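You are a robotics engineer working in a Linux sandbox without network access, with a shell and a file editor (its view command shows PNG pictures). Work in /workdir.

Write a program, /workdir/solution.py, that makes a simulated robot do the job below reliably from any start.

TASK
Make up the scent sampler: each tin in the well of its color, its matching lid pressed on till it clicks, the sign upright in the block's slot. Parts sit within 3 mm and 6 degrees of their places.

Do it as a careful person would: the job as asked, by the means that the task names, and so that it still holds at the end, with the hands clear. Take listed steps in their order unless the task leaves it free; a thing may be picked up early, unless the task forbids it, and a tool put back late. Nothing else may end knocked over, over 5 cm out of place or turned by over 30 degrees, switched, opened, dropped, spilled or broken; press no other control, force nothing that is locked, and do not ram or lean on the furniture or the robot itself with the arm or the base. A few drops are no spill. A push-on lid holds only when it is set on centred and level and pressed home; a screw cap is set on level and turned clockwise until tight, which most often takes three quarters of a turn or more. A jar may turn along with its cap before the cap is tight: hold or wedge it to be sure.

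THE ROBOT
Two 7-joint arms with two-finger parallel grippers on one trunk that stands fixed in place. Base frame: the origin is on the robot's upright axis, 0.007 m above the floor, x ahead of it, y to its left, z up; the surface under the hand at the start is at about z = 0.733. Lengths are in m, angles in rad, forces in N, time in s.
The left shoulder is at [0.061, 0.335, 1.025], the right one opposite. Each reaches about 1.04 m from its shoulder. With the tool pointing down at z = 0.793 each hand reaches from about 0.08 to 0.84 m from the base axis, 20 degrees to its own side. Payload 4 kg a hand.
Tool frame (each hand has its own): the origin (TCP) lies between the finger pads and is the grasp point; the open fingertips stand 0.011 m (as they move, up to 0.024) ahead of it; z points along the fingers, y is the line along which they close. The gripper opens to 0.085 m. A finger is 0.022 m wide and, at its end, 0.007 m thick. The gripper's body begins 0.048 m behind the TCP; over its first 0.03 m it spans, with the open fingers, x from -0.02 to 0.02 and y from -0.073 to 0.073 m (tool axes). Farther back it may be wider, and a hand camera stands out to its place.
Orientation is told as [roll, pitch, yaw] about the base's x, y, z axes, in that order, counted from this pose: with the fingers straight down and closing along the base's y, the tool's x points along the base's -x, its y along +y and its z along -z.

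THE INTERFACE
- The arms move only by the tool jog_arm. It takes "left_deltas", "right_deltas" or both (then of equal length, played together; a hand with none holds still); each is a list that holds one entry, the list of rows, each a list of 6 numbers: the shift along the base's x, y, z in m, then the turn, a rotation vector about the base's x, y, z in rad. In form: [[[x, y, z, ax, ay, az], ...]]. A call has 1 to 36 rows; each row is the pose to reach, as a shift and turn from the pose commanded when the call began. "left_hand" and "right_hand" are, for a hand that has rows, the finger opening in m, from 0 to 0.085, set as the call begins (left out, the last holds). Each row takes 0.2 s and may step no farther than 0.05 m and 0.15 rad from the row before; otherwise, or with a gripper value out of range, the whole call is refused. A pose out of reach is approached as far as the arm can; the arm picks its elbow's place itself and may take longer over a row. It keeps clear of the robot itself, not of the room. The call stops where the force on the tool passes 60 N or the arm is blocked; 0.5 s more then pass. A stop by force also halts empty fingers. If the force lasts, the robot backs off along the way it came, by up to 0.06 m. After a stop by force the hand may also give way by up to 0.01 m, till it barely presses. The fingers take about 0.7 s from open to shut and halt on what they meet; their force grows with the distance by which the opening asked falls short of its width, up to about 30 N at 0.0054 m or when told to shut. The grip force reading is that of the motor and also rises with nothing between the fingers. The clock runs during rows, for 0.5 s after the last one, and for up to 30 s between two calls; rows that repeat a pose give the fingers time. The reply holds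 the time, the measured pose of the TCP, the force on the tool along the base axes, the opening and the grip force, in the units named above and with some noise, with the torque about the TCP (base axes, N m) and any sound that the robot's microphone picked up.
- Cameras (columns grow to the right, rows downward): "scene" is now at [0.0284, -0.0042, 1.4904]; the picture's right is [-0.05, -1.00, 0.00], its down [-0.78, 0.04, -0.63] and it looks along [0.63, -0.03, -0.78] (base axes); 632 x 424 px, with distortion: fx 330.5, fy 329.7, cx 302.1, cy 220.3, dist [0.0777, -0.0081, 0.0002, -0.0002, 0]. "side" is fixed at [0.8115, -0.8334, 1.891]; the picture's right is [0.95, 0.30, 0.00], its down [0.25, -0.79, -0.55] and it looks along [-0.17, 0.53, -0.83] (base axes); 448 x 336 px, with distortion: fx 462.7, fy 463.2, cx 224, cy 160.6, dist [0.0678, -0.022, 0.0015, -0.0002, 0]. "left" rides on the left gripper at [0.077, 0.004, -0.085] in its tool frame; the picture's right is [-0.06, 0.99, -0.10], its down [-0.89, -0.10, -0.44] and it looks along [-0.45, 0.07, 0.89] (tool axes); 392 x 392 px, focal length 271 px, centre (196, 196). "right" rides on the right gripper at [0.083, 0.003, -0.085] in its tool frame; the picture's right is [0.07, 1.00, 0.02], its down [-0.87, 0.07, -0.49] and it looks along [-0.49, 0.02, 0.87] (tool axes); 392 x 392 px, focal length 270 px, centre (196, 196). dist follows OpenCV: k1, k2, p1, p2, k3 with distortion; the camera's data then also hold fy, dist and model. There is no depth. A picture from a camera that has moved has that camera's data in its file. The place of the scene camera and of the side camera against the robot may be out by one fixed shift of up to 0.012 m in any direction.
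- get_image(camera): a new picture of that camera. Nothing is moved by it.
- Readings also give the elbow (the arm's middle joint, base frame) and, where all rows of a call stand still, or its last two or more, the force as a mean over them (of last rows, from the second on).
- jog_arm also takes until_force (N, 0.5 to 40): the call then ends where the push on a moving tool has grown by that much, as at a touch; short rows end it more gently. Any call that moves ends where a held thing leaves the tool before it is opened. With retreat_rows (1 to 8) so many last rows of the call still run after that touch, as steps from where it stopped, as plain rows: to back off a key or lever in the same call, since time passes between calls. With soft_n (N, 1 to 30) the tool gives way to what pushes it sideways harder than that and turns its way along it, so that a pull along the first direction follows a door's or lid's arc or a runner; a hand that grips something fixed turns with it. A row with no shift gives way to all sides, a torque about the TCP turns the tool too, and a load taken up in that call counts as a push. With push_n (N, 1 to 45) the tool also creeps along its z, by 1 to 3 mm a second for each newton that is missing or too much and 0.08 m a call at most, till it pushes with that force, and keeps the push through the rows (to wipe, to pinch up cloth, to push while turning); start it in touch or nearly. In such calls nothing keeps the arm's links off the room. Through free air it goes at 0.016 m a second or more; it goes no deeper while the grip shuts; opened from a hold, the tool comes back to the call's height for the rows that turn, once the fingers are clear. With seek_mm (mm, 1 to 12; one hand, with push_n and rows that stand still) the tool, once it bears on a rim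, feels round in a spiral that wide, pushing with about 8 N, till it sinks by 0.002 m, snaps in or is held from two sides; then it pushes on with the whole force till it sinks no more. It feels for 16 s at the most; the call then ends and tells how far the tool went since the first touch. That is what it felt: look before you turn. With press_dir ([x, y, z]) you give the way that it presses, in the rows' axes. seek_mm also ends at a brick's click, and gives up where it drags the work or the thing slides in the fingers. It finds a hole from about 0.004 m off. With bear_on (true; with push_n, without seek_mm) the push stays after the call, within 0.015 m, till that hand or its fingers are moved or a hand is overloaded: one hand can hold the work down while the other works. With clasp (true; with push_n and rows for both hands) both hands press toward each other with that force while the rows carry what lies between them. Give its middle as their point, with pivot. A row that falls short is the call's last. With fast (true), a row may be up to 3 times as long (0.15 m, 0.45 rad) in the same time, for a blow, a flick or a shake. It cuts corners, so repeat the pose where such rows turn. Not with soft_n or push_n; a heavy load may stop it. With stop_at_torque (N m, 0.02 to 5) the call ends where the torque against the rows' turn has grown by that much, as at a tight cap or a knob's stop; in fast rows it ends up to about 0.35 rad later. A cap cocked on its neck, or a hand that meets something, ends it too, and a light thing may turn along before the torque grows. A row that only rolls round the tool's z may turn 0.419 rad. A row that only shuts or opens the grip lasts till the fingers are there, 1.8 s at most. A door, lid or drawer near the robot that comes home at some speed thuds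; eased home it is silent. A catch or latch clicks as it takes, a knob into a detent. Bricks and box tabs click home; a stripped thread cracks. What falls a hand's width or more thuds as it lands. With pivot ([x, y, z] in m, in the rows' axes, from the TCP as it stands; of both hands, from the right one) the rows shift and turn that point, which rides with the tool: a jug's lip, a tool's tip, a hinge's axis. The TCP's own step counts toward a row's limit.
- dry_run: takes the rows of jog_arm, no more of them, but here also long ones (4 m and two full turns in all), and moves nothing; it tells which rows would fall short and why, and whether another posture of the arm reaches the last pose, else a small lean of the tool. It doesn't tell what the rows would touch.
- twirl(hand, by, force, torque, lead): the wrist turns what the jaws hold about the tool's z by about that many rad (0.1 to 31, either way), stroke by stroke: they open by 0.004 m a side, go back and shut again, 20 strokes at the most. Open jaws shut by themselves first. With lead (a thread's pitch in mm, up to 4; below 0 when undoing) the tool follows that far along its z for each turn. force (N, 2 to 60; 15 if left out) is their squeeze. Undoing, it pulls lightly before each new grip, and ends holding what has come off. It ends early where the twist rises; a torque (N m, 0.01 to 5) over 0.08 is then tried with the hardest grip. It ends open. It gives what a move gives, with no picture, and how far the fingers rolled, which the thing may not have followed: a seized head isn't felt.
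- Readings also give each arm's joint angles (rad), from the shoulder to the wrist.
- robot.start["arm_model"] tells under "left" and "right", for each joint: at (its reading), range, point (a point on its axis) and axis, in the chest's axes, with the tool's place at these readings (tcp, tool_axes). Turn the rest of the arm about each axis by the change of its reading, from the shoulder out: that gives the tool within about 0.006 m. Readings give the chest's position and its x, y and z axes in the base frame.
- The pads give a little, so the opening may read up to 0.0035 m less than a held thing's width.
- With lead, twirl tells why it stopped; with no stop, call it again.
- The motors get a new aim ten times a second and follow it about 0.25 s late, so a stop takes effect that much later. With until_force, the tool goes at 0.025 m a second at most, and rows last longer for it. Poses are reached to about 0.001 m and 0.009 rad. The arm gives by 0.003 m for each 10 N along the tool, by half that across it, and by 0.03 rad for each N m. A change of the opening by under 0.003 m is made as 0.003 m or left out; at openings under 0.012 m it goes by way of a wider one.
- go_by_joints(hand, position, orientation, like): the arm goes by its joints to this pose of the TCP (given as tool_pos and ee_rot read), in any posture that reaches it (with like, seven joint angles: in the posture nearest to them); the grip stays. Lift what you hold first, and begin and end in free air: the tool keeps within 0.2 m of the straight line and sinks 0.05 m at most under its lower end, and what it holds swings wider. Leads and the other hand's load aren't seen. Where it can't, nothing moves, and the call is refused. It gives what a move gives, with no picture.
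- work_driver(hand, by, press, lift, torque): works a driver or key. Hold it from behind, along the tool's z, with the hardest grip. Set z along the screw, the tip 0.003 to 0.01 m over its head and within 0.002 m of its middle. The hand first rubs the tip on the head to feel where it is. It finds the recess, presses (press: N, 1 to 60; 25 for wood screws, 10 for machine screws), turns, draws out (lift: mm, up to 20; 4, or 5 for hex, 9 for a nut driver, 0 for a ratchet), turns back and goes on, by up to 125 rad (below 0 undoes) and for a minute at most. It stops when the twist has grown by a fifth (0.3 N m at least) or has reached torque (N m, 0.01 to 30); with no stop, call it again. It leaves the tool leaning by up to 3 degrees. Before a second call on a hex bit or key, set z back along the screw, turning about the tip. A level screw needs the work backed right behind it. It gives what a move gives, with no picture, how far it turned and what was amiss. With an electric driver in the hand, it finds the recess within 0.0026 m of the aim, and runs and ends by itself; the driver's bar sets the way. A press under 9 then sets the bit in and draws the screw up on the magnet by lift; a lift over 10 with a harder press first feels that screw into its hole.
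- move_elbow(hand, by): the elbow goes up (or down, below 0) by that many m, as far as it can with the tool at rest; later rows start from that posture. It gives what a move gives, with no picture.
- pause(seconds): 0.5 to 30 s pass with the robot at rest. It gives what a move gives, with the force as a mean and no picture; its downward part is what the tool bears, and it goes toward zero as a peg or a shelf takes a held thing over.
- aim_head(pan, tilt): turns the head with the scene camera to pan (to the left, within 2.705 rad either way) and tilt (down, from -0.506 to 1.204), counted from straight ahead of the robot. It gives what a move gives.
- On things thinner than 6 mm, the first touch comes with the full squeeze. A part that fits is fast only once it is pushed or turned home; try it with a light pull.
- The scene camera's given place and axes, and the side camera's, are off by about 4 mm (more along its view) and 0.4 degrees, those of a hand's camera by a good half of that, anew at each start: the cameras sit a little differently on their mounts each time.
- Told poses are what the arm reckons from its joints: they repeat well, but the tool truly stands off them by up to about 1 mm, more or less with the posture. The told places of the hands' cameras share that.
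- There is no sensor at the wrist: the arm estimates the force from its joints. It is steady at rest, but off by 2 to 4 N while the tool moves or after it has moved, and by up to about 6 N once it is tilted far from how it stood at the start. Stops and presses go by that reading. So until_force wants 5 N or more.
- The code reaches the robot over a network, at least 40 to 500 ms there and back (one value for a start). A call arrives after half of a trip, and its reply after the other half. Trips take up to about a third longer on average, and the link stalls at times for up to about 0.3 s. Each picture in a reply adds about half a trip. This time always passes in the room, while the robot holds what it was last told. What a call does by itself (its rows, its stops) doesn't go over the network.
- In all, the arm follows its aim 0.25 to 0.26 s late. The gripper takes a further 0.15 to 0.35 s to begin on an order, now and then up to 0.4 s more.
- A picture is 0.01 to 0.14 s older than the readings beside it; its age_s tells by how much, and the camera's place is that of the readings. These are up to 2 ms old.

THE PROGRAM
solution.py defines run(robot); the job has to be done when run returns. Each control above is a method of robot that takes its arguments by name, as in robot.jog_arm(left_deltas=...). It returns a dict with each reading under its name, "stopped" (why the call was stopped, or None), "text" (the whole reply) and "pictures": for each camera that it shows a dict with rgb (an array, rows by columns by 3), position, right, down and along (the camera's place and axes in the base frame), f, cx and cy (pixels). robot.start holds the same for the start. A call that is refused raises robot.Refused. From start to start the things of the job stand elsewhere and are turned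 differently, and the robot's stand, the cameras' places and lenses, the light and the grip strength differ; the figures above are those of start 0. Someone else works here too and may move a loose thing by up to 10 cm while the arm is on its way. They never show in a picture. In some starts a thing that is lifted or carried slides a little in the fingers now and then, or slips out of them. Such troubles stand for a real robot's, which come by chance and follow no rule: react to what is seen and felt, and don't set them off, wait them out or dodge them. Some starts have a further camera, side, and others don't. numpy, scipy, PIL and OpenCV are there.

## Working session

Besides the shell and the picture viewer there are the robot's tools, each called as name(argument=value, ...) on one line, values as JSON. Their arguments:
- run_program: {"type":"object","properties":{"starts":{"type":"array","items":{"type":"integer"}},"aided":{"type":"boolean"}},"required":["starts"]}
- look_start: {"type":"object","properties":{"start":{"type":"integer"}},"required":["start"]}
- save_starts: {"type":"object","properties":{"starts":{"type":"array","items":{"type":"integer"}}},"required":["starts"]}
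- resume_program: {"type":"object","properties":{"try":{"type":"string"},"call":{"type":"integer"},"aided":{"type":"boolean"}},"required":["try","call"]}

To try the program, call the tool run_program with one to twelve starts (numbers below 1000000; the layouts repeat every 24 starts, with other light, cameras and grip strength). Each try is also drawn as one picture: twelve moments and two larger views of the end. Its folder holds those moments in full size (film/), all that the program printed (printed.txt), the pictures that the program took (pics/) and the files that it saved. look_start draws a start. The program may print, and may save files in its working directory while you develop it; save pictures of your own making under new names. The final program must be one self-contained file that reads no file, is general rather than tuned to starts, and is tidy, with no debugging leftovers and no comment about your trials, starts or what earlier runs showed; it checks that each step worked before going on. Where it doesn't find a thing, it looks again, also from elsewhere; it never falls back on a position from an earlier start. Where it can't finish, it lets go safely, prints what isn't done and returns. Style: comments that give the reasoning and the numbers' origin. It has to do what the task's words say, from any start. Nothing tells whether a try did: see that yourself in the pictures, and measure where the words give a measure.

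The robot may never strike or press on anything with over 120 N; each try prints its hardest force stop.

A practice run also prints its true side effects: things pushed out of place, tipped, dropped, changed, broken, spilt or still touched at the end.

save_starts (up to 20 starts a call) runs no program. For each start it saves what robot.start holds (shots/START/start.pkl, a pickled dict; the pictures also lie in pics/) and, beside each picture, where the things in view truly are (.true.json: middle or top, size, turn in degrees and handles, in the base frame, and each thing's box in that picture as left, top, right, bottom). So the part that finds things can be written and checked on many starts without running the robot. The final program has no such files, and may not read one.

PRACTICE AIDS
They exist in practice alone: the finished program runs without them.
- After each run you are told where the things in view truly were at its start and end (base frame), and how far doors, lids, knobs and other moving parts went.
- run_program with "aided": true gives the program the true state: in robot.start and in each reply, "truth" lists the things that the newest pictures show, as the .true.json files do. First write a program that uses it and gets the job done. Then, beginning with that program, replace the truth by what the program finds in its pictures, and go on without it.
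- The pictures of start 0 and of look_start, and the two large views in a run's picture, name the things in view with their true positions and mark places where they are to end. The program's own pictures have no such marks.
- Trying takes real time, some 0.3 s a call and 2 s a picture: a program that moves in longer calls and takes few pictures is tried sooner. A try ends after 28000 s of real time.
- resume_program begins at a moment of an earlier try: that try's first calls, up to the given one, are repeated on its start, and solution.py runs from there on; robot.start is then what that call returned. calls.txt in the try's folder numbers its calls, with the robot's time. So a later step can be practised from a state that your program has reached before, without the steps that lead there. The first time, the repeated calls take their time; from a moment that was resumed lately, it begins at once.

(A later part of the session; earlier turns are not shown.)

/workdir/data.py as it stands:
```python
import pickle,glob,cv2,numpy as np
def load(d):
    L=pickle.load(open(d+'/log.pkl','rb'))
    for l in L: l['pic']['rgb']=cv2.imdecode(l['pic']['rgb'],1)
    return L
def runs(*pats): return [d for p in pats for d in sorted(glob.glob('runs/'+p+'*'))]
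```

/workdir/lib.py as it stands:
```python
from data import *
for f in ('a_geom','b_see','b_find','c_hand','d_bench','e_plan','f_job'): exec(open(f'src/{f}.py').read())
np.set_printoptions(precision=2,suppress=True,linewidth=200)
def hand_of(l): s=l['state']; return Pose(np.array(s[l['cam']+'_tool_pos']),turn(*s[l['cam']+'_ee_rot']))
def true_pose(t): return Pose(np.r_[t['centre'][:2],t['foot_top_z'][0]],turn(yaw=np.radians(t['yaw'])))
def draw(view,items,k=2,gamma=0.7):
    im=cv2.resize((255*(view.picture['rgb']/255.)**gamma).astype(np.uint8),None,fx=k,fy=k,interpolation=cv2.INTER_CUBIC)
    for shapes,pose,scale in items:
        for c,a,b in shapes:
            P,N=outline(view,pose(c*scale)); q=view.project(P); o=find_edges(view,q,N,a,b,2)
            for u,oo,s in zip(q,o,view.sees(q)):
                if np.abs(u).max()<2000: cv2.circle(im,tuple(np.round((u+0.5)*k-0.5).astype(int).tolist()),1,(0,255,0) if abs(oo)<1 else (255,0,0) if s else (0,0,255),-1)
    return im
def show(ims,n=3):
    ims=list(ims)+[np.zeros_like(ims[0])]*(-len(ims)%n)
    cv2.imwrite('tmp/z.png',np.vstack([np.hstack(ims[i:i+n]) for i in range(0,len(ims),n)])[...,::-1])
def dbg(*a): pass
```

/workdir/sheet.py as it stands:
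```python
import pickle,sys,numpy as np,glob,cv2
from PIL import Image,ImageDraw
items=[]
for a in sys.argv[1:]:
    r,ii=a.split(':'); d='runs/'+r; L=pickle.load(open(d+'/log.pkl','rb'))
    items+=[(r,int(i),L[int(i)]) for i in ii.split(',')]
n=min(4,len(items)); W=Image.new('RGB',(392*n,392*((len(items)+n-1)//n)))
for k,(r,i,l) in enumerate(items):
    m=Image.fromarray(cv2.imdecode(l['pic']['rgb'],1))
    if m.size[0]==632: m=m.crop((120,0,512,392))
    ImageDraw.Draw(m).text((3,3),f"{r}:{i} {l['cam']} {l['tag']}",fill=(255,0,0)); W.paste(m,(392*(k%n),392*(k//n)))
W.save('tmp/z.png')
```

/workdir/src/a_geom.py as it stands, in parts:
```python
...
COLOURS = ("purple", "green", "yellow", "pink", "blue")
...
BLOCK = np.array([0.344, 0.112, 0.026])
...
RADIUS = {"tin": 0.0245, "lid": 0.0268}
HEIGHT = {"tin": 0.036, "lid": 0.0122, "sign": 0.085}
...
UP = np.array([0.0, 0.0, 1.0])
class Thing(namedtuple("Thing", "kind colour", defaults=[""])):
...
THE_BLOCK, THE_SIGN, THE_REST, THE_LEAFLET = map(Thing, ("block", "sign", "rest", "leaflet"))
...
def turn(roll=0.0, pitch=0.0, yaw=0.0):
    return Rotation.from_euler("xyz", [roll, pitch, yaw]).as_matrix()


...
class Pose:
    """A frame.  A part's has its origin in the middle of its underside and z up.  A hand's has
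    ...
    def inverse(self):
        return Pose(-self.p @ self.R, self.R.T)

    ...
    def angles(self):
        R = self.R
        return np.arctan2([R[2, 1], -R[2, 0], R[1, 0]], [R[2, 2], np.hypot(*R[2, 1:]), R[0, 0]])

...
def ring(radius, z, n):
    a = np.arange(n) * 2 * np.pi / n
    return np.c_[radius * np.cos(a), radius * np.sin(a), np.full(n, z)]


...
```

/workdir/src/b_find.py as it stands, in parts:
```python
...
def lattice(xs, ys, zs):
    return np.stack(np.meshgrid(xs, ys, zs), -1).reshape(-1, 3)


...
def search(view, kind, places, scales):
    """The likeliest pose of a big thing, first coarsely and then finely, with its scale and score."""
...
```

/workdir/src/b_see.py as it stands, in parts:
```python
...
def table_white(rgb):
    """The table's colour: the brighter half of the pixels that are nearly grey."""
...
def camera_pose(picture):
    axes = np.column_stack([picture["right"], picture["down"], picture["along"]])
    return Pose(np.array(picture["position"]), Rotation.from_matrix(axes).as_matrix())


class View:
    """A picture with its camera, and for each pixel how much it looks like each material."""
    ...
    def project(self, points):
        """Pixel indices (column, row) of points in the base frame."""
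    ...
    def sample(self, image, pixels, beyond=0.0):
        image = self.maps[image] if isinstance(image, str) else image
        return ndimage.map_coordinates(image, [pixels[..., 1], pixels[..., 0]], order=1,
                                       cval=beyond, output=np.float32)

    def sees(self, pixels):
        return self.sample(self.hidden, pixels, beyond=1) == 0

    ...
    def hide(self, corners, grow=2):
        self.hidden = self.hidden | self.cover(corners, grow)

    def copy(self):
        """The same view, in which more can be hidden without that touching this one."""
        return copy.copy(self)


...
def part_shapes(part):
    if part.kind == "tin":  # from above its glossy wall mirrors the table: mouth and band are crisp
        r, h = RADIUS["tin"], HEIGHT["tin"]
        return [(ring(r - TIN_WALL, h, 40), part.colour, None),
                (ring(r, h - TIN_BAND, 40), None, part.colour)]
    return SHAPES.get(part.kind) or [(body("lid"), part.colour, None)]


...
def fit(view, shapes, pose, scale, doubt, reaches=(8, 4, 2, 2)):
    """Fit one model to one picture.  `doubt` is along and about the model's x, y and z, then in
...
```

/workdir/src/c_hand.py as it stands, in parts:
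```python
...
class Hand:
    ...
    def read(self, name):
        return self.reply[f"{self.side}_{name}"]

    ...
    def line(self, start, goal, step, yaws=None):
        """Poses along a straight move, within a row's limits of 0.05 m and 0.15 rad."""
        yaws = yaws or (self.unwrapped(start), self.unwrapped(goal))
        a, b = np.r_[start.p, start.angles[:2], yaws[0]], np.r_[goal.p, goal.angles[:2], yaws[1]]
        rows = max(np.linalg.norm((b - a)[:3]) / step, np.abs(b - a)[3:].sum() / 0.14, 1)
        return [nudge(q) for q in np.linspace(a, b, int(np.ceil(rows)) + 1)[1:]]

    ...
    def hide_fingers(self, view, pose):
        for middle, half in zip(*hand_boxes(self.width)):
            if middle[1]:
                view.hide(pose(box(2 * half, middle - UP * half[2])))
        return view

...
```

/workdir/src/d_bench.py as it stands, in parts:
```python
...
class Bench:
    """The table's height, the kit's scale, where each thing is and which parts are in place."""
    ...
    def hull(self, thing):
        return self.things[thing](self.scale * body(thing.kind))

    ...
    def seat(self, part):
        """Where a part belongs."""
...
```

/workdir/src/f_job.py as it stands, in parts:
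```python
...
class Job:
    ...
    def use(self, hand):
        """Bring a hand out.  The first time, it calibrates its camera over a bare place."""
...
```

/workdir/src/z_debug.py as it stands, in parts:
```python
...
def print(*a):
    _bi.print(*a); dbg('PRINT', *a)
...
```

```bash
cd /workdir && awk '/PIC 26 /,/PIC 35 /' runs/010_start27/trace.txt | cut -c1-230 | head -80
```

```text
  #117 PIC 26 right picture<look<sight_seat<seat
HELD the purple lid [-0.669, 0.008, 0.307] 0.631 ERR [0.2, 0.7, 0.4] tilt 0
BLOCK [0.008, -0.44, 0.471] 0.0 0.48
SITS the purple tin [0.635, 0.512, 0.628] 0.0 0.632
  #118 r 204.4 5  [0.6938, 0.0624, 0.8317] [-0.004, 0.175, -2.077] F [0.0, -1.1, -1.8] w 0.056 29.9 j [-0.8, 0.5, 0.4]
  #119 r 208.6 18 {'until_force': 10} [0.6944, 0.0629, 0.8155] [0.0, 0.18, -2.077] F [0.5, 0.1, 0.8] w 0.056 29.5 j [-0.7, 0.6, 0.4] stopped in row 18 (right hand): touch
SEAT the purple lid [0.045, 0.493, 2.025]
  #120 r 209.8 1 {'right_hand': 0.0703} [0.6942, 0.0623, 0.8154] [-0.002, 0.178, -2.077] F [-0.1, 0.7, -0.1] w 0.07 0.0 j [-0.7, 0.6, 0.4]
  #121 r 211.3 4  [0.694, 0.0629, 0.8598] [-0.002, 0.18, -2.075] F [0.3, -1.3, -1.4] w 0.07 0.0 j [-0.7, 0.5, 0.4]
  #122 PIC 27 right picture<look<look<in_place
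BLOCK [-0.247, 0.235, 0.299] -0.229 0.806
SITS the purple lid [0.024, 0.251, 2.963] 0.0 0.739
TRUE the purple lid ERR [-0.8, 0.0, -2.0] tilt 0
  #123 r 213.4 1 {'right_hand': 0.0} [0.6944, 0.0628, 0.8603] [-0.002, 0.18, -2.077] F [0.3, -1.6, -1.1] w 0.0 21.8 j [-0.7, 0.5, 0.4]
  #124 r 214.6 3  [0.6963, 0.0688, 0.8357] [0.0, 0.178, -2.077] F [0.8, -0.9, -0.4] w 0.0 21.8 j [-0.7, 0.5, 0.4]
  #125 r 220.6 26 {'until_force': 22} [0.6974, 0.0691, 0.83] [0.001, 0.18, -2.081] F [0.9, -0.4, 0.9] w 0.0 20.3 j [-0.7, 0.5, 0.4] heard: snap stopped in row 26 (right hand): touch
  #126 r 225.8 26 {'until_force': 22} [0.6973, 0.0694, 0.83] [0.002, 0.185, -2.082] F [1.2, -0.5, 1.9] w 0.0 20.5 j [-0.7, 0.5, 0.4] stopped in row 23 (right hand): touch
  #127 r 227.2 4  [0.6969, 0.0693, 0.8736] [-0.005, 0.173, -2.082] F [0.4, -0.5, -0.3] w 0.0 21.9 j [-0.7, 0.4, 0.4]
PRESSED the purple lid 1.007 True
PLAN the green lid right 0.78 [0.0, 5.0, -45.0] [0.0, 5.0, -119.0] True
  #128 r 230.4 10 {'right_hand': 0.0703} [0.4362, -0.2203, 0.8409] [0.0, 0.085, -0.782] F [0.7, 0.6, -1.4] w 0.071 0.0 j [-1.1, 1.9, 1.3]
  #129 r 231.3 1 {'right_hand': 0.0703} [0.4357, -0.2199, 0.8247] [-0.003, 0.087, -0.784] F [1.2, -0.1, 0.2] w 0.071 0.1 j [-1.1, 1.9, 1.3]
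  #130 PIC 28 right picture<look<look<approach
SEEN the green lid [-0.657, -4.112, 0.0] 0.0 ERR [-0.1, -0.1, 0.0] tilt 0
PLAN the green lid right 0.76 [0.0, 5.0, -45.0] [0.0, 5.0, -104.0] True
  #131 r 232.6 1  [0.4356, -0.2199, 0.8407] [-0.002, 0.087, -0.785] F [0.5, -0.7, -1.1] w 0.071 0.1 j [-1.1, 1.9, 1.3]
  #132 r 233.5 1 {'right_hand': 0.0703} [0.435, -0.224, 0.8405] [-0.002, 0.087, -0.785] F [-0.2, -0.1, -1.0] w 0.071 0.0 j [-1.1, 1.9, 1.4]
  #133 r 234.3 1 {'right_hand': 0.0703} [0.4351, -0.2235, 0.8246] [-0.003, 0.089, -0.785] F [-0.8, 0.0, 0.1] w 0.071 0.1 j [-1.1, 1.9, 1.3]
  #134 PIC 29 right picture<look<look<approach
SEEN the green lid [-0.049, 0.052, 0.0] 0.0 ERR [-0.2, -0.1, 0.0] tilt 0
  #135 r 237.4 11 {'until_force': 8} [0.4354, -0.224, 0.7701] [-0.004, 0.087, -0.784] F [0.4, 0.5, 0.2] w 0.071 0.0 j [-1.0, 2.0, 1.2]
  #136 r 239.2 1 {'right_hand': 0.0} [0.4355, -0.2242, 0.7704] [-0.003, 0.087, -0.786] F [0.4, 0.5, 0.3] w 0.057 29.5 j [-1.0, 2.0, 1.2]
  #137 r 241.1 6  [0.4355, -0.2241, 0.8057] [-0.002, 0.087, -0.786] F [-0.1, -0.2, -1.3] w 0.057 29.5 j [-1.0, 2.0, 1.3]
  #138 r 242.0 1  [0.4355, -0.2239, 0.8502] [-0.002, 0.087, -0.786] F [-0.1, 0.3, -1.1] w 0.057 29.7 j [-1.1, 1.9, 1.4]
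  #139 r 244.3 8  [0.6879, -0.0335, 0.8613] [-0.005, 0.091, -1.82] F [-0.4, -0.2, -1.4] w 0.057 29.7 j [-0.7, 0.7, 0.7]
  #140 PIC 30 right picture<look<sight_seat<seat
HELD the green lid [-0.594, 0.067, 1.004] 0.697 ERR [-0.2, 0.5, 0.1] tilt 0
BLOCK [0.189, 0.076, 0.122] -0.678 0.905
SITS the green tin [-0.136, -0.76, -0.001] 0.0 0.65
  #141 r 246.2 5  [0.6948, -0.0049, 0.8299] [0.002, 0.091, -1.817] F [-0.5, -1.1, -0.6] w 0.057 29.8 j [-0.7, 0.6, 0.7]
  #142 r 250.3 18 {'until_force': 10} [0.6957, -0.0046, 0.8138] [0.0, 0.091, -1.817] F [1.4, 0.3, 1.1] w 0.057 29.8 j [-0.7, 0.6, 0.7] stopped in row 18 (right hand): touch
SEAT the green lid [0.638, 0.166, 1.66]
  #143 r 251.6 1 {'right_hand': 0.0703} [0.695, -0.0053, 0.8139] [0.0, 0.091, -1.817] F [0.4, 0.1, -1.5] w 0.07 0.1 j [-0.7, 0.6, 0.7]
  #144 r 253.0 4  [0.6948, -0.0051, 0.8588] [0.0, 0.092, -1.817] F [0.6, -1.2, -0.6] w 0.07 0.1 j [-0.7, 0.5, 0.7]
  #145 PIC 31 right picture<look<look<in_place
BLOCK [-0.131, -0.201, -0.307] -0.452 0.731
SITS the green lid [-0.336, -1.455, 1.741] 0.0 0.837
TRUE the green lid ERR [0.2, -0.4, -2.2] tilt 0
  #146 r 254.9 1 {'right_hand': 0.0} [0.6947, -0.005, 0.8585] [0.0, 0.091, -1.817] F [0.5, -1.2, -0.8] w 0.0 24.2 j [-0.7, 0.5, 0.7]
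  #147 r 256.1 3  [0.6969, 0.0018, 0.8347] [0.0, 0.091, -1.817] F [0.4, -1.0, 0.4] w 0.0 23.9 j [-0.7, 0.5, 0.7]
  #148 r 262.1 26 {'until_force': 22} [0.6988, 0.0021, 0.8302] [0.004, 0.091, -1.817] F [-0.7, -1.6, 2.5] w 0.0 20.3 j [-0.7, 0.5, 0.7] stopped in row 26 (right hand): touch
  #149 r 268.0 26 {'until_force': 32} [0.6993, 0.0022, 0.8284] [0.012, 0.096, -1.822] F [-5.4, -4.9, 28.5] w 0.0 20.1 j [-0.7, 0.5, 0.7] heard: snap
  #150 r 272.6 26 {'until_force': 22} [0.6998, 0.0022, 0.8292] [0.014, 0.094, -1.824] F [-2.8, -1.1, 2.7] w 0.0 19.8 j [-0.7, 0.5, 0.7] stopped in row 20 (right hand): touch
  #151 r 274.0 4  [0.7008, 0.0027, 0.8727] [0.016, 0.096, -1.822] F [0.7, -0.2, -1.5] w 0.0 24.2 j [-0.7, 0.4, 0.7]
PRESSED the green lid 0.772 True
PLAN the yellow lid right 0.28 [0.0, -0.0, -105.0] [0.0, -0.0, -104.0] True
  #152 r 277.0 5 {'right_hand': 0.0703} [0.5232, -0.127, 0.8387] [0.012, 0.009, -1.834] F [1.7, -0.9, -0.7] w 0.071 0.1 j [-0.7, 1.6, 0.4]
  #153 r 278.6 1 {'right_hand': 0.0703} [0.523, -0.1284, 0.8237] [0.012, 0.009, -1.834] F [-0.1, -0.4, -0.7] w 0.071 0.2 j [-0.7, 1.6, 0.4]
  #154 PIC 32 right picture<look<look<approach
SEEN the yellow lid [-0.555, -0.686, 0.0] 0.0 ERR [-0.5, 0.3, 0.0] tilt 0
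PLAN the yellow lid right 0.28 [0.0, -0.0, -105.0] [0.0, -0.0, -104.0] True
  #155 r 280.1 1  [0.5218, -0.1287, 0.8386] [0.012, 0.009, -1.834] F [-0.8, -0.1, -1.6] w 0.071 0.1 j [-0.7, 1.6, 0.4]
  #156 r 280.9 1 {'right_hand': 0.0703} [0.5216, -0.1292, 0.823] [0.012, 0.007, -1.834] F [-0.1, 0.1, 0.3] w 0.071 0.0 j [-0.7, 1.6, 0.4]
  #157 PIC 33 right picture<look<look<approach
SEEN the yellow lid [-0.028, -0.042, 0.0] 0.0 ERR [-0.5, 0.3, 0.0] tilt 0
  #158 r 284.4 12 {'until_force': 8} [0.522, -0.1292, 0.7688] [0.014, 0.009, -1.834] F [0.5, -0.4, 1.0] w 0.071 0.0 j [-0.6, 1.6, 0.3]
  #159 r 286.1 1 {'right_hand': 0.0} [0.5221, -0.1289, 0.7697] [0.009, 0.007, -1.833] F [0.2, -0.2, 2.2] w 0.056 29.6 j [-0.6, 1.6, 0.4]
  #160 r 288.0 6  [0.5221, -0.1292, 0.8041] [0.011, 0.009, -1.833] F [0.5, -0.7, -2.4] w 0.056 30.0 j [-0.7, 1.6, 0.4]
  #161 r 289.6 1  [0.5217, -0.1287, 0.843] [0.011, 0.009, -1.833] F [0.1, -0.7, -0.4] w 0.056 29.7 j [-0.7, 1.6, 0.4]
  #162 r 291.9 4  [0.693, -0.1015, 0.8606] [0.012, 0.009, -1.824] F [-0.3, 0.3, -2.3] w 0.056 29.3 j [-0.7, 0.7, 0.7]
  #163 PIC 34 right picture<look<sight_seat<seat
HELD the yellow lid [0.926, 0.028, 1.445] 0.758 ERR [-0.4, 0.3, 0.6] tilt 0
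BLOCK [0.342, 0.208, 0.075] -0.997 1.0
SITS the yellow tin [-0.726, 0.321, -0.364] 0.0 0.636
  #164 r 293.8 5  [0.7009, -0.0708, 0.8276] [0.014, 0.007, -1.822] F [0.5, -1.6, -0.1] w 0.056 30.1 j [-0.6, 0.6, 0.7]
  #165 r 296.6 18 {'until_force': 10} [0.7009, -0.0711, 0.822] [0.012, 0.009, -1.822] F [0.5, -0.6, 0.5] w 0.056 29.3 j [-0.6, 0.7, 0.7] stopped in row 11 (right hand): touch
SEAT the yellow lid [2.959, -0.296, 11.447]
  #166 r 297.4 1  [0.7005, -0.0703, 0.8358] [0.012, 0.009, -1.822] F [0.6, 0.1, -2.0] w 0.056 29.4 j [-0.6, 0.6, 0.7]
  #167 r 298.3 1  [0.7016, -0.071, 0.8432] [0.012, 0.009, -1.824] F [-0.5, 0.5, -0.3] w 0.056 29.3 j [-0.6, 0.6, 0.7]
  #168 r 299.1 1  [0.6932, -0.0998, 0.8603] [0.012, 0.01, -1.822] F [0.9, -0.4, -1.3] w 0.056 30.0 j [-0.7, 0.7, 0.7]
```

```bash
cd /workdir && grep -n -i -B3 -A8 'OPEN"' src/x_aided.py | head -40; python3 sheet.py 010_start26:3 010_start29:1 009_start0:1 010_start28:1; awk '/PIC 5 /,/PIC 13 /' runs/010_start26/trace.txt | grep ' r ' | cut -c1-150 | tail -22 | awk 'NR%2==0'; python3 - <<'E'
import pickle,glob,numpy as np
s=pickle.load(open(glob.glob('/workdir/shots/0/start.pkl')[0],'rb'))
for h in ('left','right'):
    m=s['arm_model'][h]; print(h); print(np.round(m['range'],2).tolist()); print(np.round(m['at'],2).tolist()); print(np.round(m['axis'],2).tolist()); print(np.round(m['point'],3).tolist())
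E
```

```text
  #31 r 60.5 1 {'right_hand': 0.0659} [0.5822, 0.2382, 0.8252] [0.003, 0.351, -3.14] F [0.0, 0.7, -0.6] w 0.066 0.0 j [-0.2, 0.5, -1.1]
  #34 r 65.2 1 {'right_hand': 0.0} [0.5826, 0.2378, 0.7709] [0.003, 0.351, -3.14] F [0.1, 1.2, -0.9] w 0.052 37.7 j [-0.2, 0.6, -1.1]
  #36 r 68.0 2  [0.5822, 0.2376, 0.8631] [0.003, 0.351, -3.14] F [0.7, -0.6, -0.8] w 0.052 37.7 j [-0.3, 0.5, -1.1]
  #38 r 71.4 1  [0.3171, -0.0566, 0.8311] [0.002, 0.353, 2.513] F [-0.3, 1.7, -2.3] w 0.052 37.7 j [-0.0, 2.1, -2.2]
  #41 r 77.1 20 {'until_force': 10} [0.3159, -0.0572, 0.786] [0.002, 0.351, 2.513] F [-1.0, 1.4, -1.6] w 0.052 37.3 j [0.0, 2.1, -2.3] stopped in row 
  #43 r 79.6 4  [0.3154, -0.0572, 0.831] [0.002, 0.351, 2.513] F [0.1, 0.4, -3.2] w 0.066 0.2 j [-0.0, 2.1, -2.2]
  #46 r 85.7 13  [0.2809, -0.6193, 0.9535] [0.0, 0.0, -3.142] F [0.3, -0.3, -3.8] w 0.066 0.0 j [1.7, 1.9, 0.3]
left
[[-3.05, 3.05], [-2.2, 2.2], [-3.05, 3.05], [0.03, 2.53], [-3.05, 3.05], [-2.04, 2.04], [-3.05, 3.05]]
[0.23, 0.63, -0.47, 1.2, 0.28, 1.37, 2.46]
[[0.0, 0.0, -1.0], [0.23, 0.97, 0.0], [0.58, -0.13, 0.81], [0.56, 0.78, -0.27], [0.76, -0.62, -0.2], [0.63, 0.78, 0.0], [-0.0, 0.0, -1.0]]
[[0.06, 0.33, -0.128], [0.061, 0.335, 0.0], [0.184, 0.313, 0.17], [0.301, 0.28, 0.341], [0.457, 0.146, 0.302], [0.538, 0.081, 0.281], [0.537, 0.081, 0.113]]
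right
[[-3.05, 3.05], [-2.2, 2.2], [-3.05, 3.05], [0.03, 2.53], [-3.05, 3.05], [-2.04, 2.04], [-3.05, 3.05]]
[0.67, 0.51, 1.15, 1.54, -0.47, 1.4, -2.63]
[[0.0, 0.0, 1.0], [-0.62, 0.78, 0.0], [-0.38, -0.3, -0.87], [0.37, 0.82, -0.44], [-0.86, 0.48, 0.17], [0.49, 0.87, -0.0], [0.0, 0.0, 1.0]]
[[0.06, -0.33, -0.128], [0.063, -0.334, 0.0], [0.147, -0.276, 0.184], [0.229, -0.207, 0.365], [0.41, -0.302, 0.326], [0.501, -0.354, 0.308], [0.501, -0.354, 0.141]]
```

View /workdir/tmp/z.png

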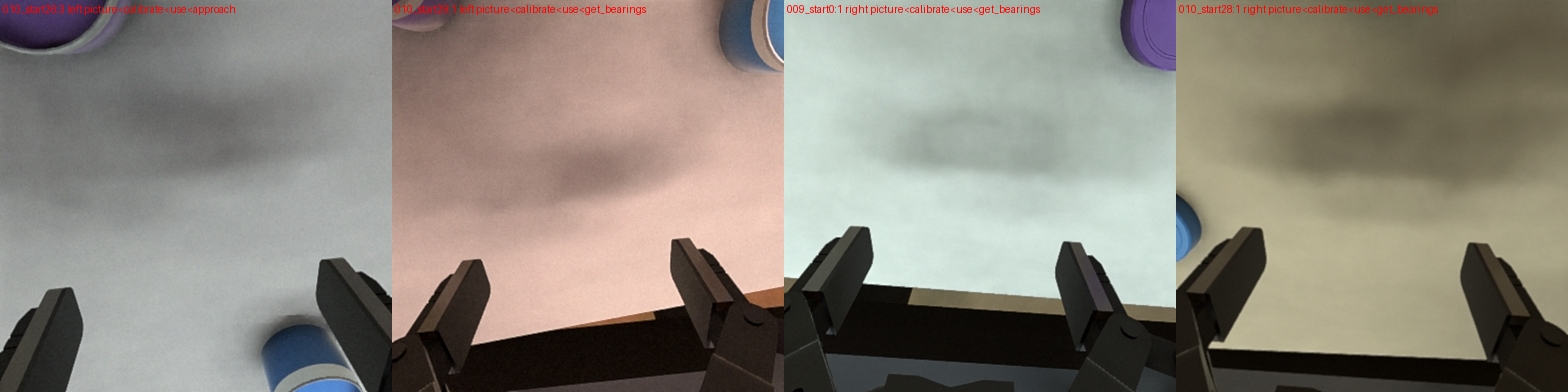

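```bash
cd /workdir && cat > ds.py <<'E'
# dataset helper: per run, calibrated hands and truth-based bench
from lib import *
import re,os
NAME=lambda p:{'tin': f'{p.colour} tin candle', 'lid': f'{p.colour} tin lid', 'sign': 'sampler sign'}[p.kind]
class FakeHand(Hand):
    def __init__(s,side): s.side=side; s.mount=None
def pictures(d):
    L=load(d); H={}
    pads={}
    for ln in open(d+'/trace.txt'):
        if ln.startswith('PADS') and float(ln.split()[-1])>0.6: pads[ln.split()[1]]=np.array(eval(re.search(r'\[.*\]',ln).group()))/1e3
    for i,l in enumerate(L):
        c=l['cam']
        if c=='scene' or c not in pads: continue
        h=H.setdefault(c,FakeHand(c)); h.reply=l['state']
        if 'calibrate' in l['tag']:
            rel=[hand_of(m).inverse()@camera_pose(m['pic']) for m in L if m['cam']==c]
            h.bracket=Pose(np.median([r.p for r in rel],0),Rotation.from_matrix([r.R for r in rel]).mean().as_matrix())
            h.mount=Pose(-pads[c])@h.bracket; h.white=table_white(l['pic']['rgb']); continue
        pose=camera_pose(l['pic'])@h.bracket.inverse()
        yield i,l,h,pose,(lambda l=l,h=h,pose=pose: View(l['pic'],pose@h.mount,h.white))
def bench_of(l):
    T=l['T']; b=Bench(); blk=T['sampler block']; b.scale=max(blk['size'][:2])/BLOCK[0]; b.things[THE_BLOCK]=true_pose(blk); b.table=b.things[THE_BLOCK].p[2]
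    b.wells=list(COLOURS); b.measured=True
    for k in RADIUS:
        for c in COLOURS:
            p=Thing(k,c)
            if NAME(p) in T:
                b.things[p]=true_pose(T[NAME(p)])
                if np.linalg.norm(b.things[p].p-b.seat(p).p)<0.0035: b.done.add(p)
    return b
E
cat > t_col.py <<'E'
from ds import *
for d in runs('009','010'):
    S={}
    for i,l,h,pose,mk in pictures(d):
        if i>60: break
        v=h.hide_fingers(mk(),pose); b=bench_of(l); hsv=cv2.cvtColor(v.rgb,cv2.COLOR_RGB2HSV); hsv[...,0]=(hsv[...,0]+60)%360-60
        def add(k,P):
            q=v.project(P); q=np.round(q[v.sees(q)]).astype(int)
            if len(q): S.setdefault((h.side,k),[]).append(hsv[q[:,1],q[:,0]])
        for p in sorted([p for p in b.things if p.kind in RADIUS],key=lambda p:-b.things[p].p[2]):
            if p.colour in('pink','yellow') and NAME(p) in l['fresh'] and l['T'][NAME(p)]['tilt']<3: add(p.colour+p.kind,b.things[p](b.scale*ring(0.016,HEIGHT[p.kind],12)))
            v.hide(b.hull(p),4)
        add('wood',b.things[THE_BLOCK](b.scale*lattice(np.linspace(-.16,.16,20),(0.032,),BLOCK[2])))
    for side in ('left','right'):
        s=''
        for k in ('pinktin','pinklid','wood','yellowtin','yellowlid'):
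            if (side,k) in S:
                A=np.vstack(S[side,k]); p=np.percentile(A,[4,96],axis=0); s+=f' {k[0]+k[-3]} h{p[0,0]:.0f}:{p[1,0]:.0f} s{p[0,1]*100:.0f}:{p[1,1]*100:.0f} v{p[0,2]*100:.0f}:{p[1,2]*100:.0f} |'
        if s: print(d[14:],side[0],s)
E
python3 t_col.py
```

```text
0 l  pt h-23:-19 s37:43 v30:83 | pl h-20:-18 s38:40 v97:101 | wo h9:19 s25:45 v20:45 | yt h22:46 s20:63 v12:89 | yl h47:49 s56:74 v71:112 |
0 r  pt h-18:-14 s33:42 v57:100 | pl h-15:34 s18:42 v14:107 | wo h8:23 s18:50 v19:50 | yt h46:50 s49:73 v46:103 | yl h48:52 s47:77 v78:105 |
1 l  pt h-28:-22 s27:41 v45:106 | wo h9:21 s19:53 v21:63 | yt h40:45 s39:65 v42:105 | yl h43:47 s40:64 v64:117 |
1 r  pt h-29:-21 s26:43 v52:99 | pl h-39:-19 s21:37 v64:116 | wo h2:19 s14:47 v22:60 | yt h44:45 s62:64 v90:92 | yl h44:75 s32:62 v102:125 |
13 l  pt h-29:-19 s27:39 v63:121 | pl h-21:-15 s28:37 v69:112 | wo h22:29 s24:50 v23:58 | yt h44:48 s46:57 v51:102 | yl h49:50 s50:61 v80:107 |
13 r  pt h-23:-16 s26:39 v64:125 | pl h-19:-14 s24:34 v95:138 | wo h22:31 s20:44 v25:63 | yt h46:50 s42:66 v68:132 | yl h41:52 s19:57 v16:137 |
7 l  pt h-21:-10 s27:39 v47:87 | wo h12:24 s20:44 v20:48 | yt h44:48 s50:62 v38:88 | yl h49:52 s49:76 v69:107 |
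7 r  pt h-20:-11 s28:40 v32:92 | pl h-13:-8 s27:36 v65:113 | wo h14:26 s22:44 v20:45 | yt h45:49 s54:74 v41:94 | yl h48:53 s46:72 v69:104 |
26 r  pt h-23:-17 s28:37 v89:132 | wo h14:24 s18:44 v40:77 | yt h49:50 s71:76 v93:116 | yl h46:49 s60:82 v81:132 |
27 l  pt h-22:-19 s35:42 v73:119 | wo h9:19 s25:56 v24:60 | yt h46:49 s60:82 v52:131 | yl h41:44 s54:80 v73:125 |
27 r  pt h-26:-17 s36:50 v28:122 | pl h-32:-23 s34:46 v61:151 | wo h-1:17 s19:50 v23:55 | yt h44:47 s49:79 v65:124 | yl h35:45 s37:79 v76:143 |
28 l  pt h-29:-23 s29:39 v50:114 | pl h-29:-26 s42:44 v130:143 | wo h-6:18 s15:51 v22:69 | yt h43:46 s44:64 v55:116 |
28 r  pt h-21:-14 s30:46 v65:110 | pl h-21:-15 s36:45 v67:118 | wo h4:23 s15:67 v18:64 | yt h45:49 s63:90 v50:111 | yl h45:49 s49:70 v81:130 |
32 l  pt h-12:-5 s33:39 v49:96 | wo h12:20 s27:40 v29:55 | yt h45:59 s51:74 v53:100 |
32 r  pt h-20:-11 s29:40 v50:99 | pl h-29:-15 s25:44 v66:104 | wo h-1:23 s14:37 v22:54 | yt h48:56 s49:73 v52:105 | yl h47:52 s43:63 v70:103 |
34 l  pt h-22:-12 s29:41 v55:105 | pl h-7:41 s20:45 v23:103 | wo h19:26 s25:46 v26:57 | yt h46:54 s49:76 v53:105 | yl h50:68 s46:75 v85:112 |
34 r  pt h-20:-17 s37:45 v63:116 | pl h-13:-9 s30:40 v100:129 | wo h16:24 s32:50 v21:43 | yt h46:49 s63:73 v62:105 | yl h51:52 s62:75 v115:132 |
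39 l  pt h25:51 s12:21 v16:20 | wo h15:24 s22:51 v29:69 | yt h4:53 s4:29 v19:120 |
39 r  pt h-22:-14 s30:40 v53:99 | pl h-20:-15 s37:45 v73:119 | wo h5:27 s14:52 v20:51 | yt h46:50 s43:74 v49:95 | yl h46:50 s63:86 v68:106 |
40 l  pt h-22:53 s22:40 v12:130 | pl h-23:-19 s29:36 v124:143 | wo h17:40 s12:42 v29:103 | yt h46:50 s50:63 v61:110 | yl h45:52 s43:55 v125:149 |
40 r  pt h-11:-5 s28:41 v52:137 | pl h-18:-13 s27:41 v97:171 | wo h23:31 s21:48 v31:67 | yt h51:53 s55:75 v70:138 | yl h49:51 s58:72 v117:160 |
```

```bash
cd /workdir && cat > t_zoom.py <<'E'
import sys
from ds import *
ims=[]
for a in sys.argv[1:]:
    r,ii=a.split(':'); ii=list(map(int,ii.split(',')))
    for i,l,h,pose,mk in pictures('runs/'+r):
        if i in ii:
            v=mk(); im=np.clip(v.rgb/1.3,0,1)**0.8*255
            ims.append(cv2.resize(im[70:330,70:330].astype(np.uint8),None,fx=2,fy=2,interpolation=cv2.INTER_CUBIC))
show(ims,3)
E
python3 t_zoom.py 009_start0:40,30 009_start7:39 009_start13:39 010_start40:21,48
```

```text
(no output)
```

View /workdir/tmp/z.png

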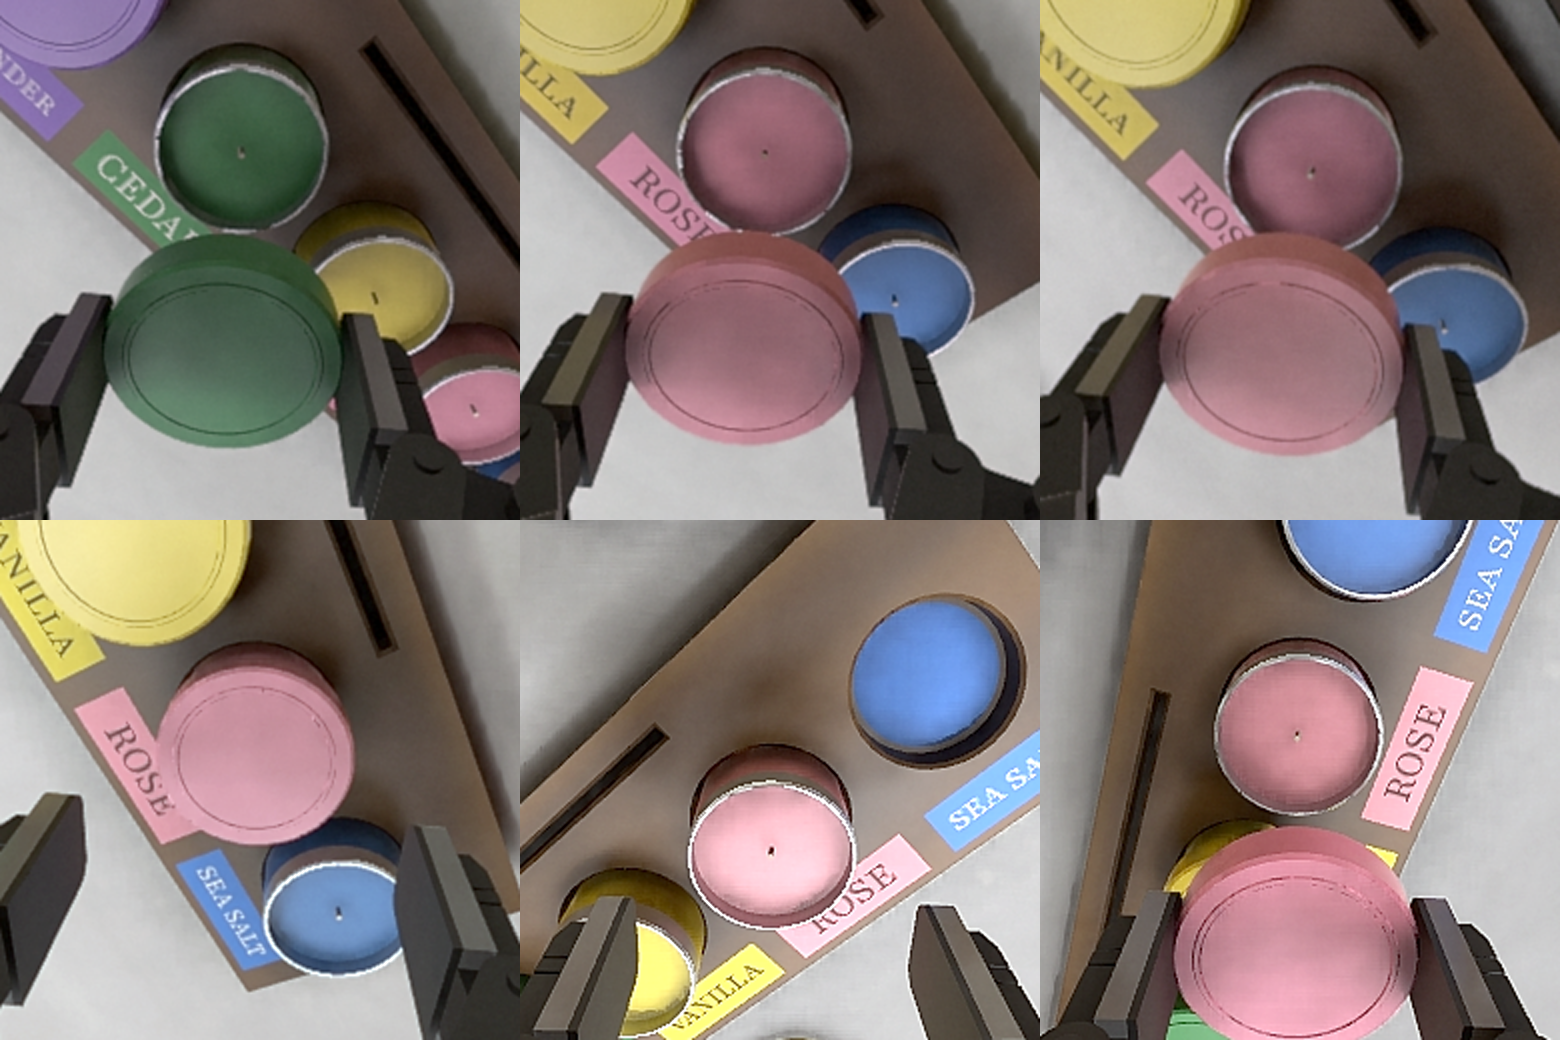

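```bash
cd /workdir && cat > t_rad.py <<'E'
from ds import *
import matplotlib; matplotlib.use('Agg'); import matplotlib.pyplot as plt
P={}
rs=np.arange(0.018,0.029,0.00005)
for d in runs('009','010'):
    for i,l,h,pose,mk in pictures(d):
        if i>60 or 'approach' not in l['tag']: continue
        b=bench_of(l); p=min([p for p in b.things if p.kind in RADIUS],key=lambda p:np.linalg.norm((b.things[p].p-pose.p)[:2]))
        if np.linalg.norm((b.things[p].p-pose.p)[:2])>0.012 or p in b.done or l['T'][NAME(p)]['tilt']>1 or p.colour=='pink': continue
        v=h.hide_fingers(mk(),pose)
        q,_,sh=fit(v,part_shapes(p),b.things[p],b.scale,(.003,.003,0,0,0,0,0))
        g=v.rgb.mean(2)
        U=ring(1,0,72)@turn(yaw=pose.angles[2]-q.yaw).T
        X=v.sample(g,v.project(q(b.scale*(rs[:,None,None]*U+UP*HEIGHT[p.kind]))))
        P.setdefault(p.kind,[]).append(X/X[:10].mean(0))
f,ax=plt.subplots(2,figsize=(12,8))
for a,k in zip(ax,P):
    X=np.mean(P[k],0)
    for j,n in enumerate(('+x far','+y','-x near','-y')): a.plot(rs*1e3,np.roll(X,5-18*j,1)[:,:10].mean(1),label=n)
    a.legend(); a.set_title(k+str(len(P[k]))); a.grid(); a.set_xticks(np.arange(18,29,.5))
plt.savefig('tmp/z.png')
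E
python3 t_rad.py
```

```text
Traceback (most recent call last):
  File "/workdir/t_rad.py", line 2, in <module>
    import matplotlib; matplotlib.use('Agg'); import matplotlib.pyplot as plt
    ^^^^^^^^^^^^^^^^^
ModuleNotFoundError: No module named 'matplotlib'
```

View /workdir/tmp/z.png

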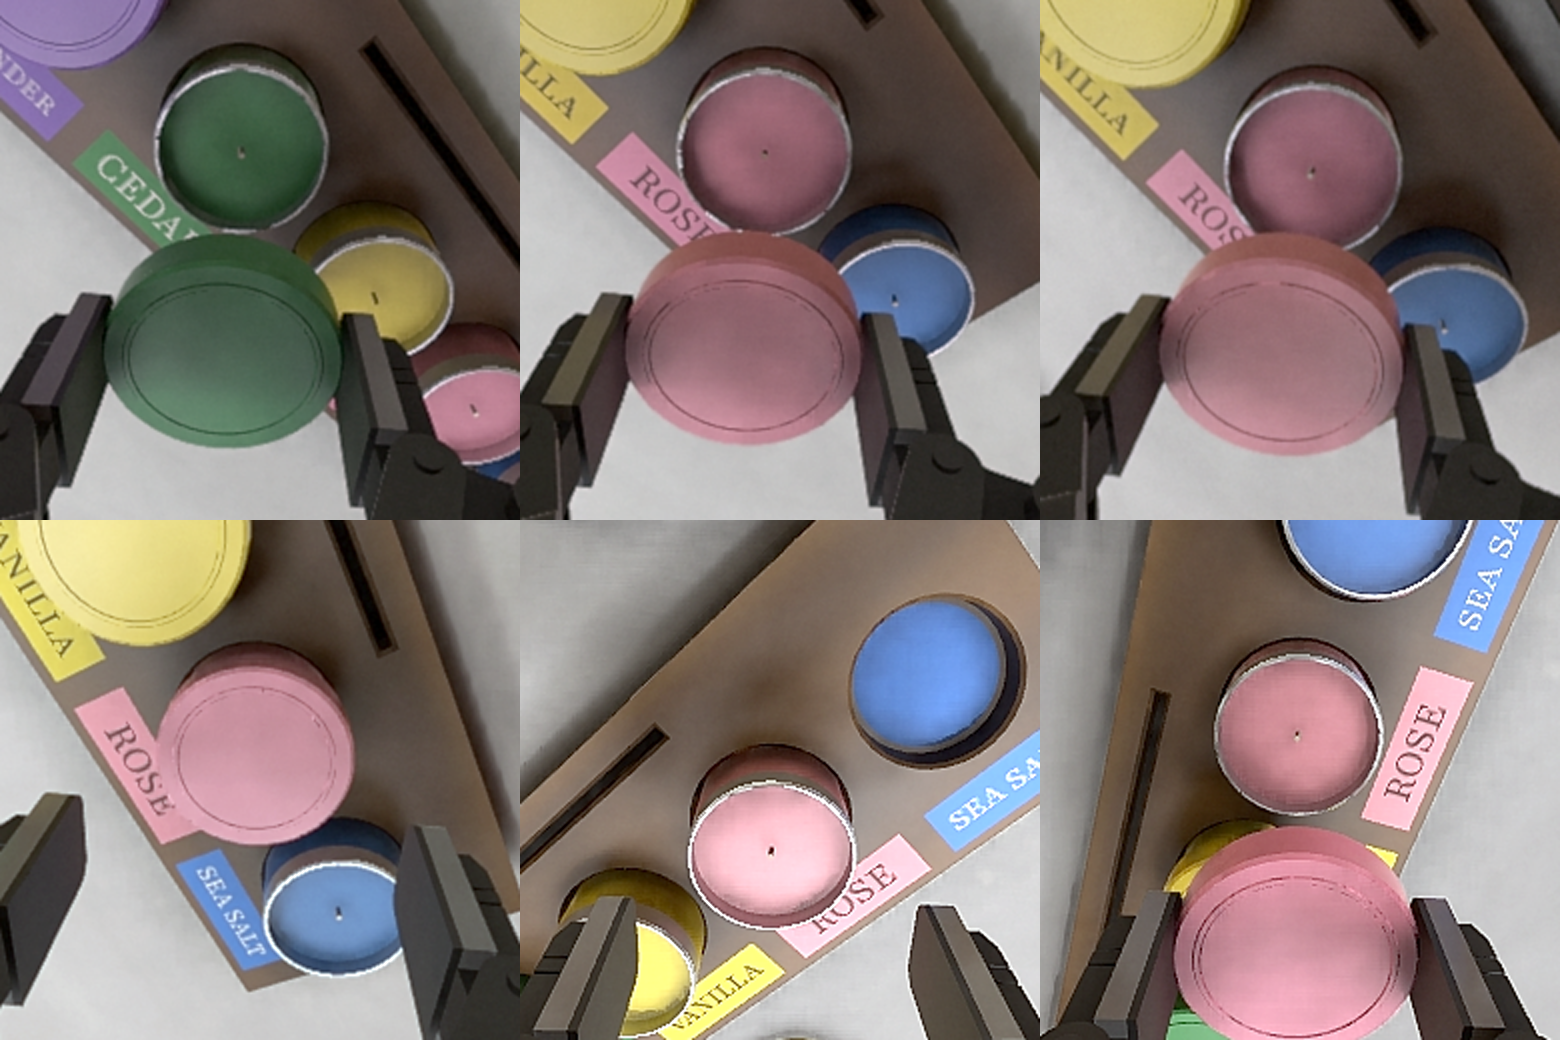

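```bash
cd /workdir && python3 - <<'E'
s=open('t_rad.py').read().replace("import matplotlib; matplotlib.use('Agg'); import matplotlib.pyplot as plt\n","")
s=s[:s.index('f,ax=')]+'''
ims=[]
for k in P:
    X=np.mean(P[k],0).T
    im=cv2.resize(np.clip((X-(0.7 if k=='lid' else .4))/(0.4 if k=='lid' else 1.4),0,1)*255,None,fx=5,fy=3).astype(np.uint8); im=np.dstack([im]*3).copy()
    for r in range(18,29): cv2.line(im,((r-18)*100+2,0),((r-18)*100+2,12),(255,0,0)); cv2.putText(im,str(r),((r-18)*100+4,12),0,.4,(255,0,0))
    ims.append(im)
    if k=='tin': print([round(rs[100:140][X[j,100:140].argmax()]*1e3,2) for j in range(0,72,6)])
    else: print([(round(rs[30:66][X[j,30:66].argmin()]*1e3,2),round(rs[66:100][X[j,66:100].argmin()]*1e3,2)) for j in range(0,72,6)])
show(ims,1)
'''
open('t_rad.py','w').write(s)
E
python3 t_rad.py | sed 's/np.float64//g'
```

```text
[(23.75), (23.65), (23.7), (23.6), (23.6), (23.6), (23.6), (23.6), (23.6), (23.55), (23.65), (23.7)]
[((21.2), (21.3)), ((21.2), (21.3)), ((21.0), (21.3)), ((20.75), (22.2)), ((20.5), (22.0)), ((21.25), (21.8)), ((21.25), (21.7)), ((20.25), (21.8)), ((20.5), (21.95)), ((20.65), (22.15)), ((20.95), (21.3)), ((21.1), (21.3))]
```

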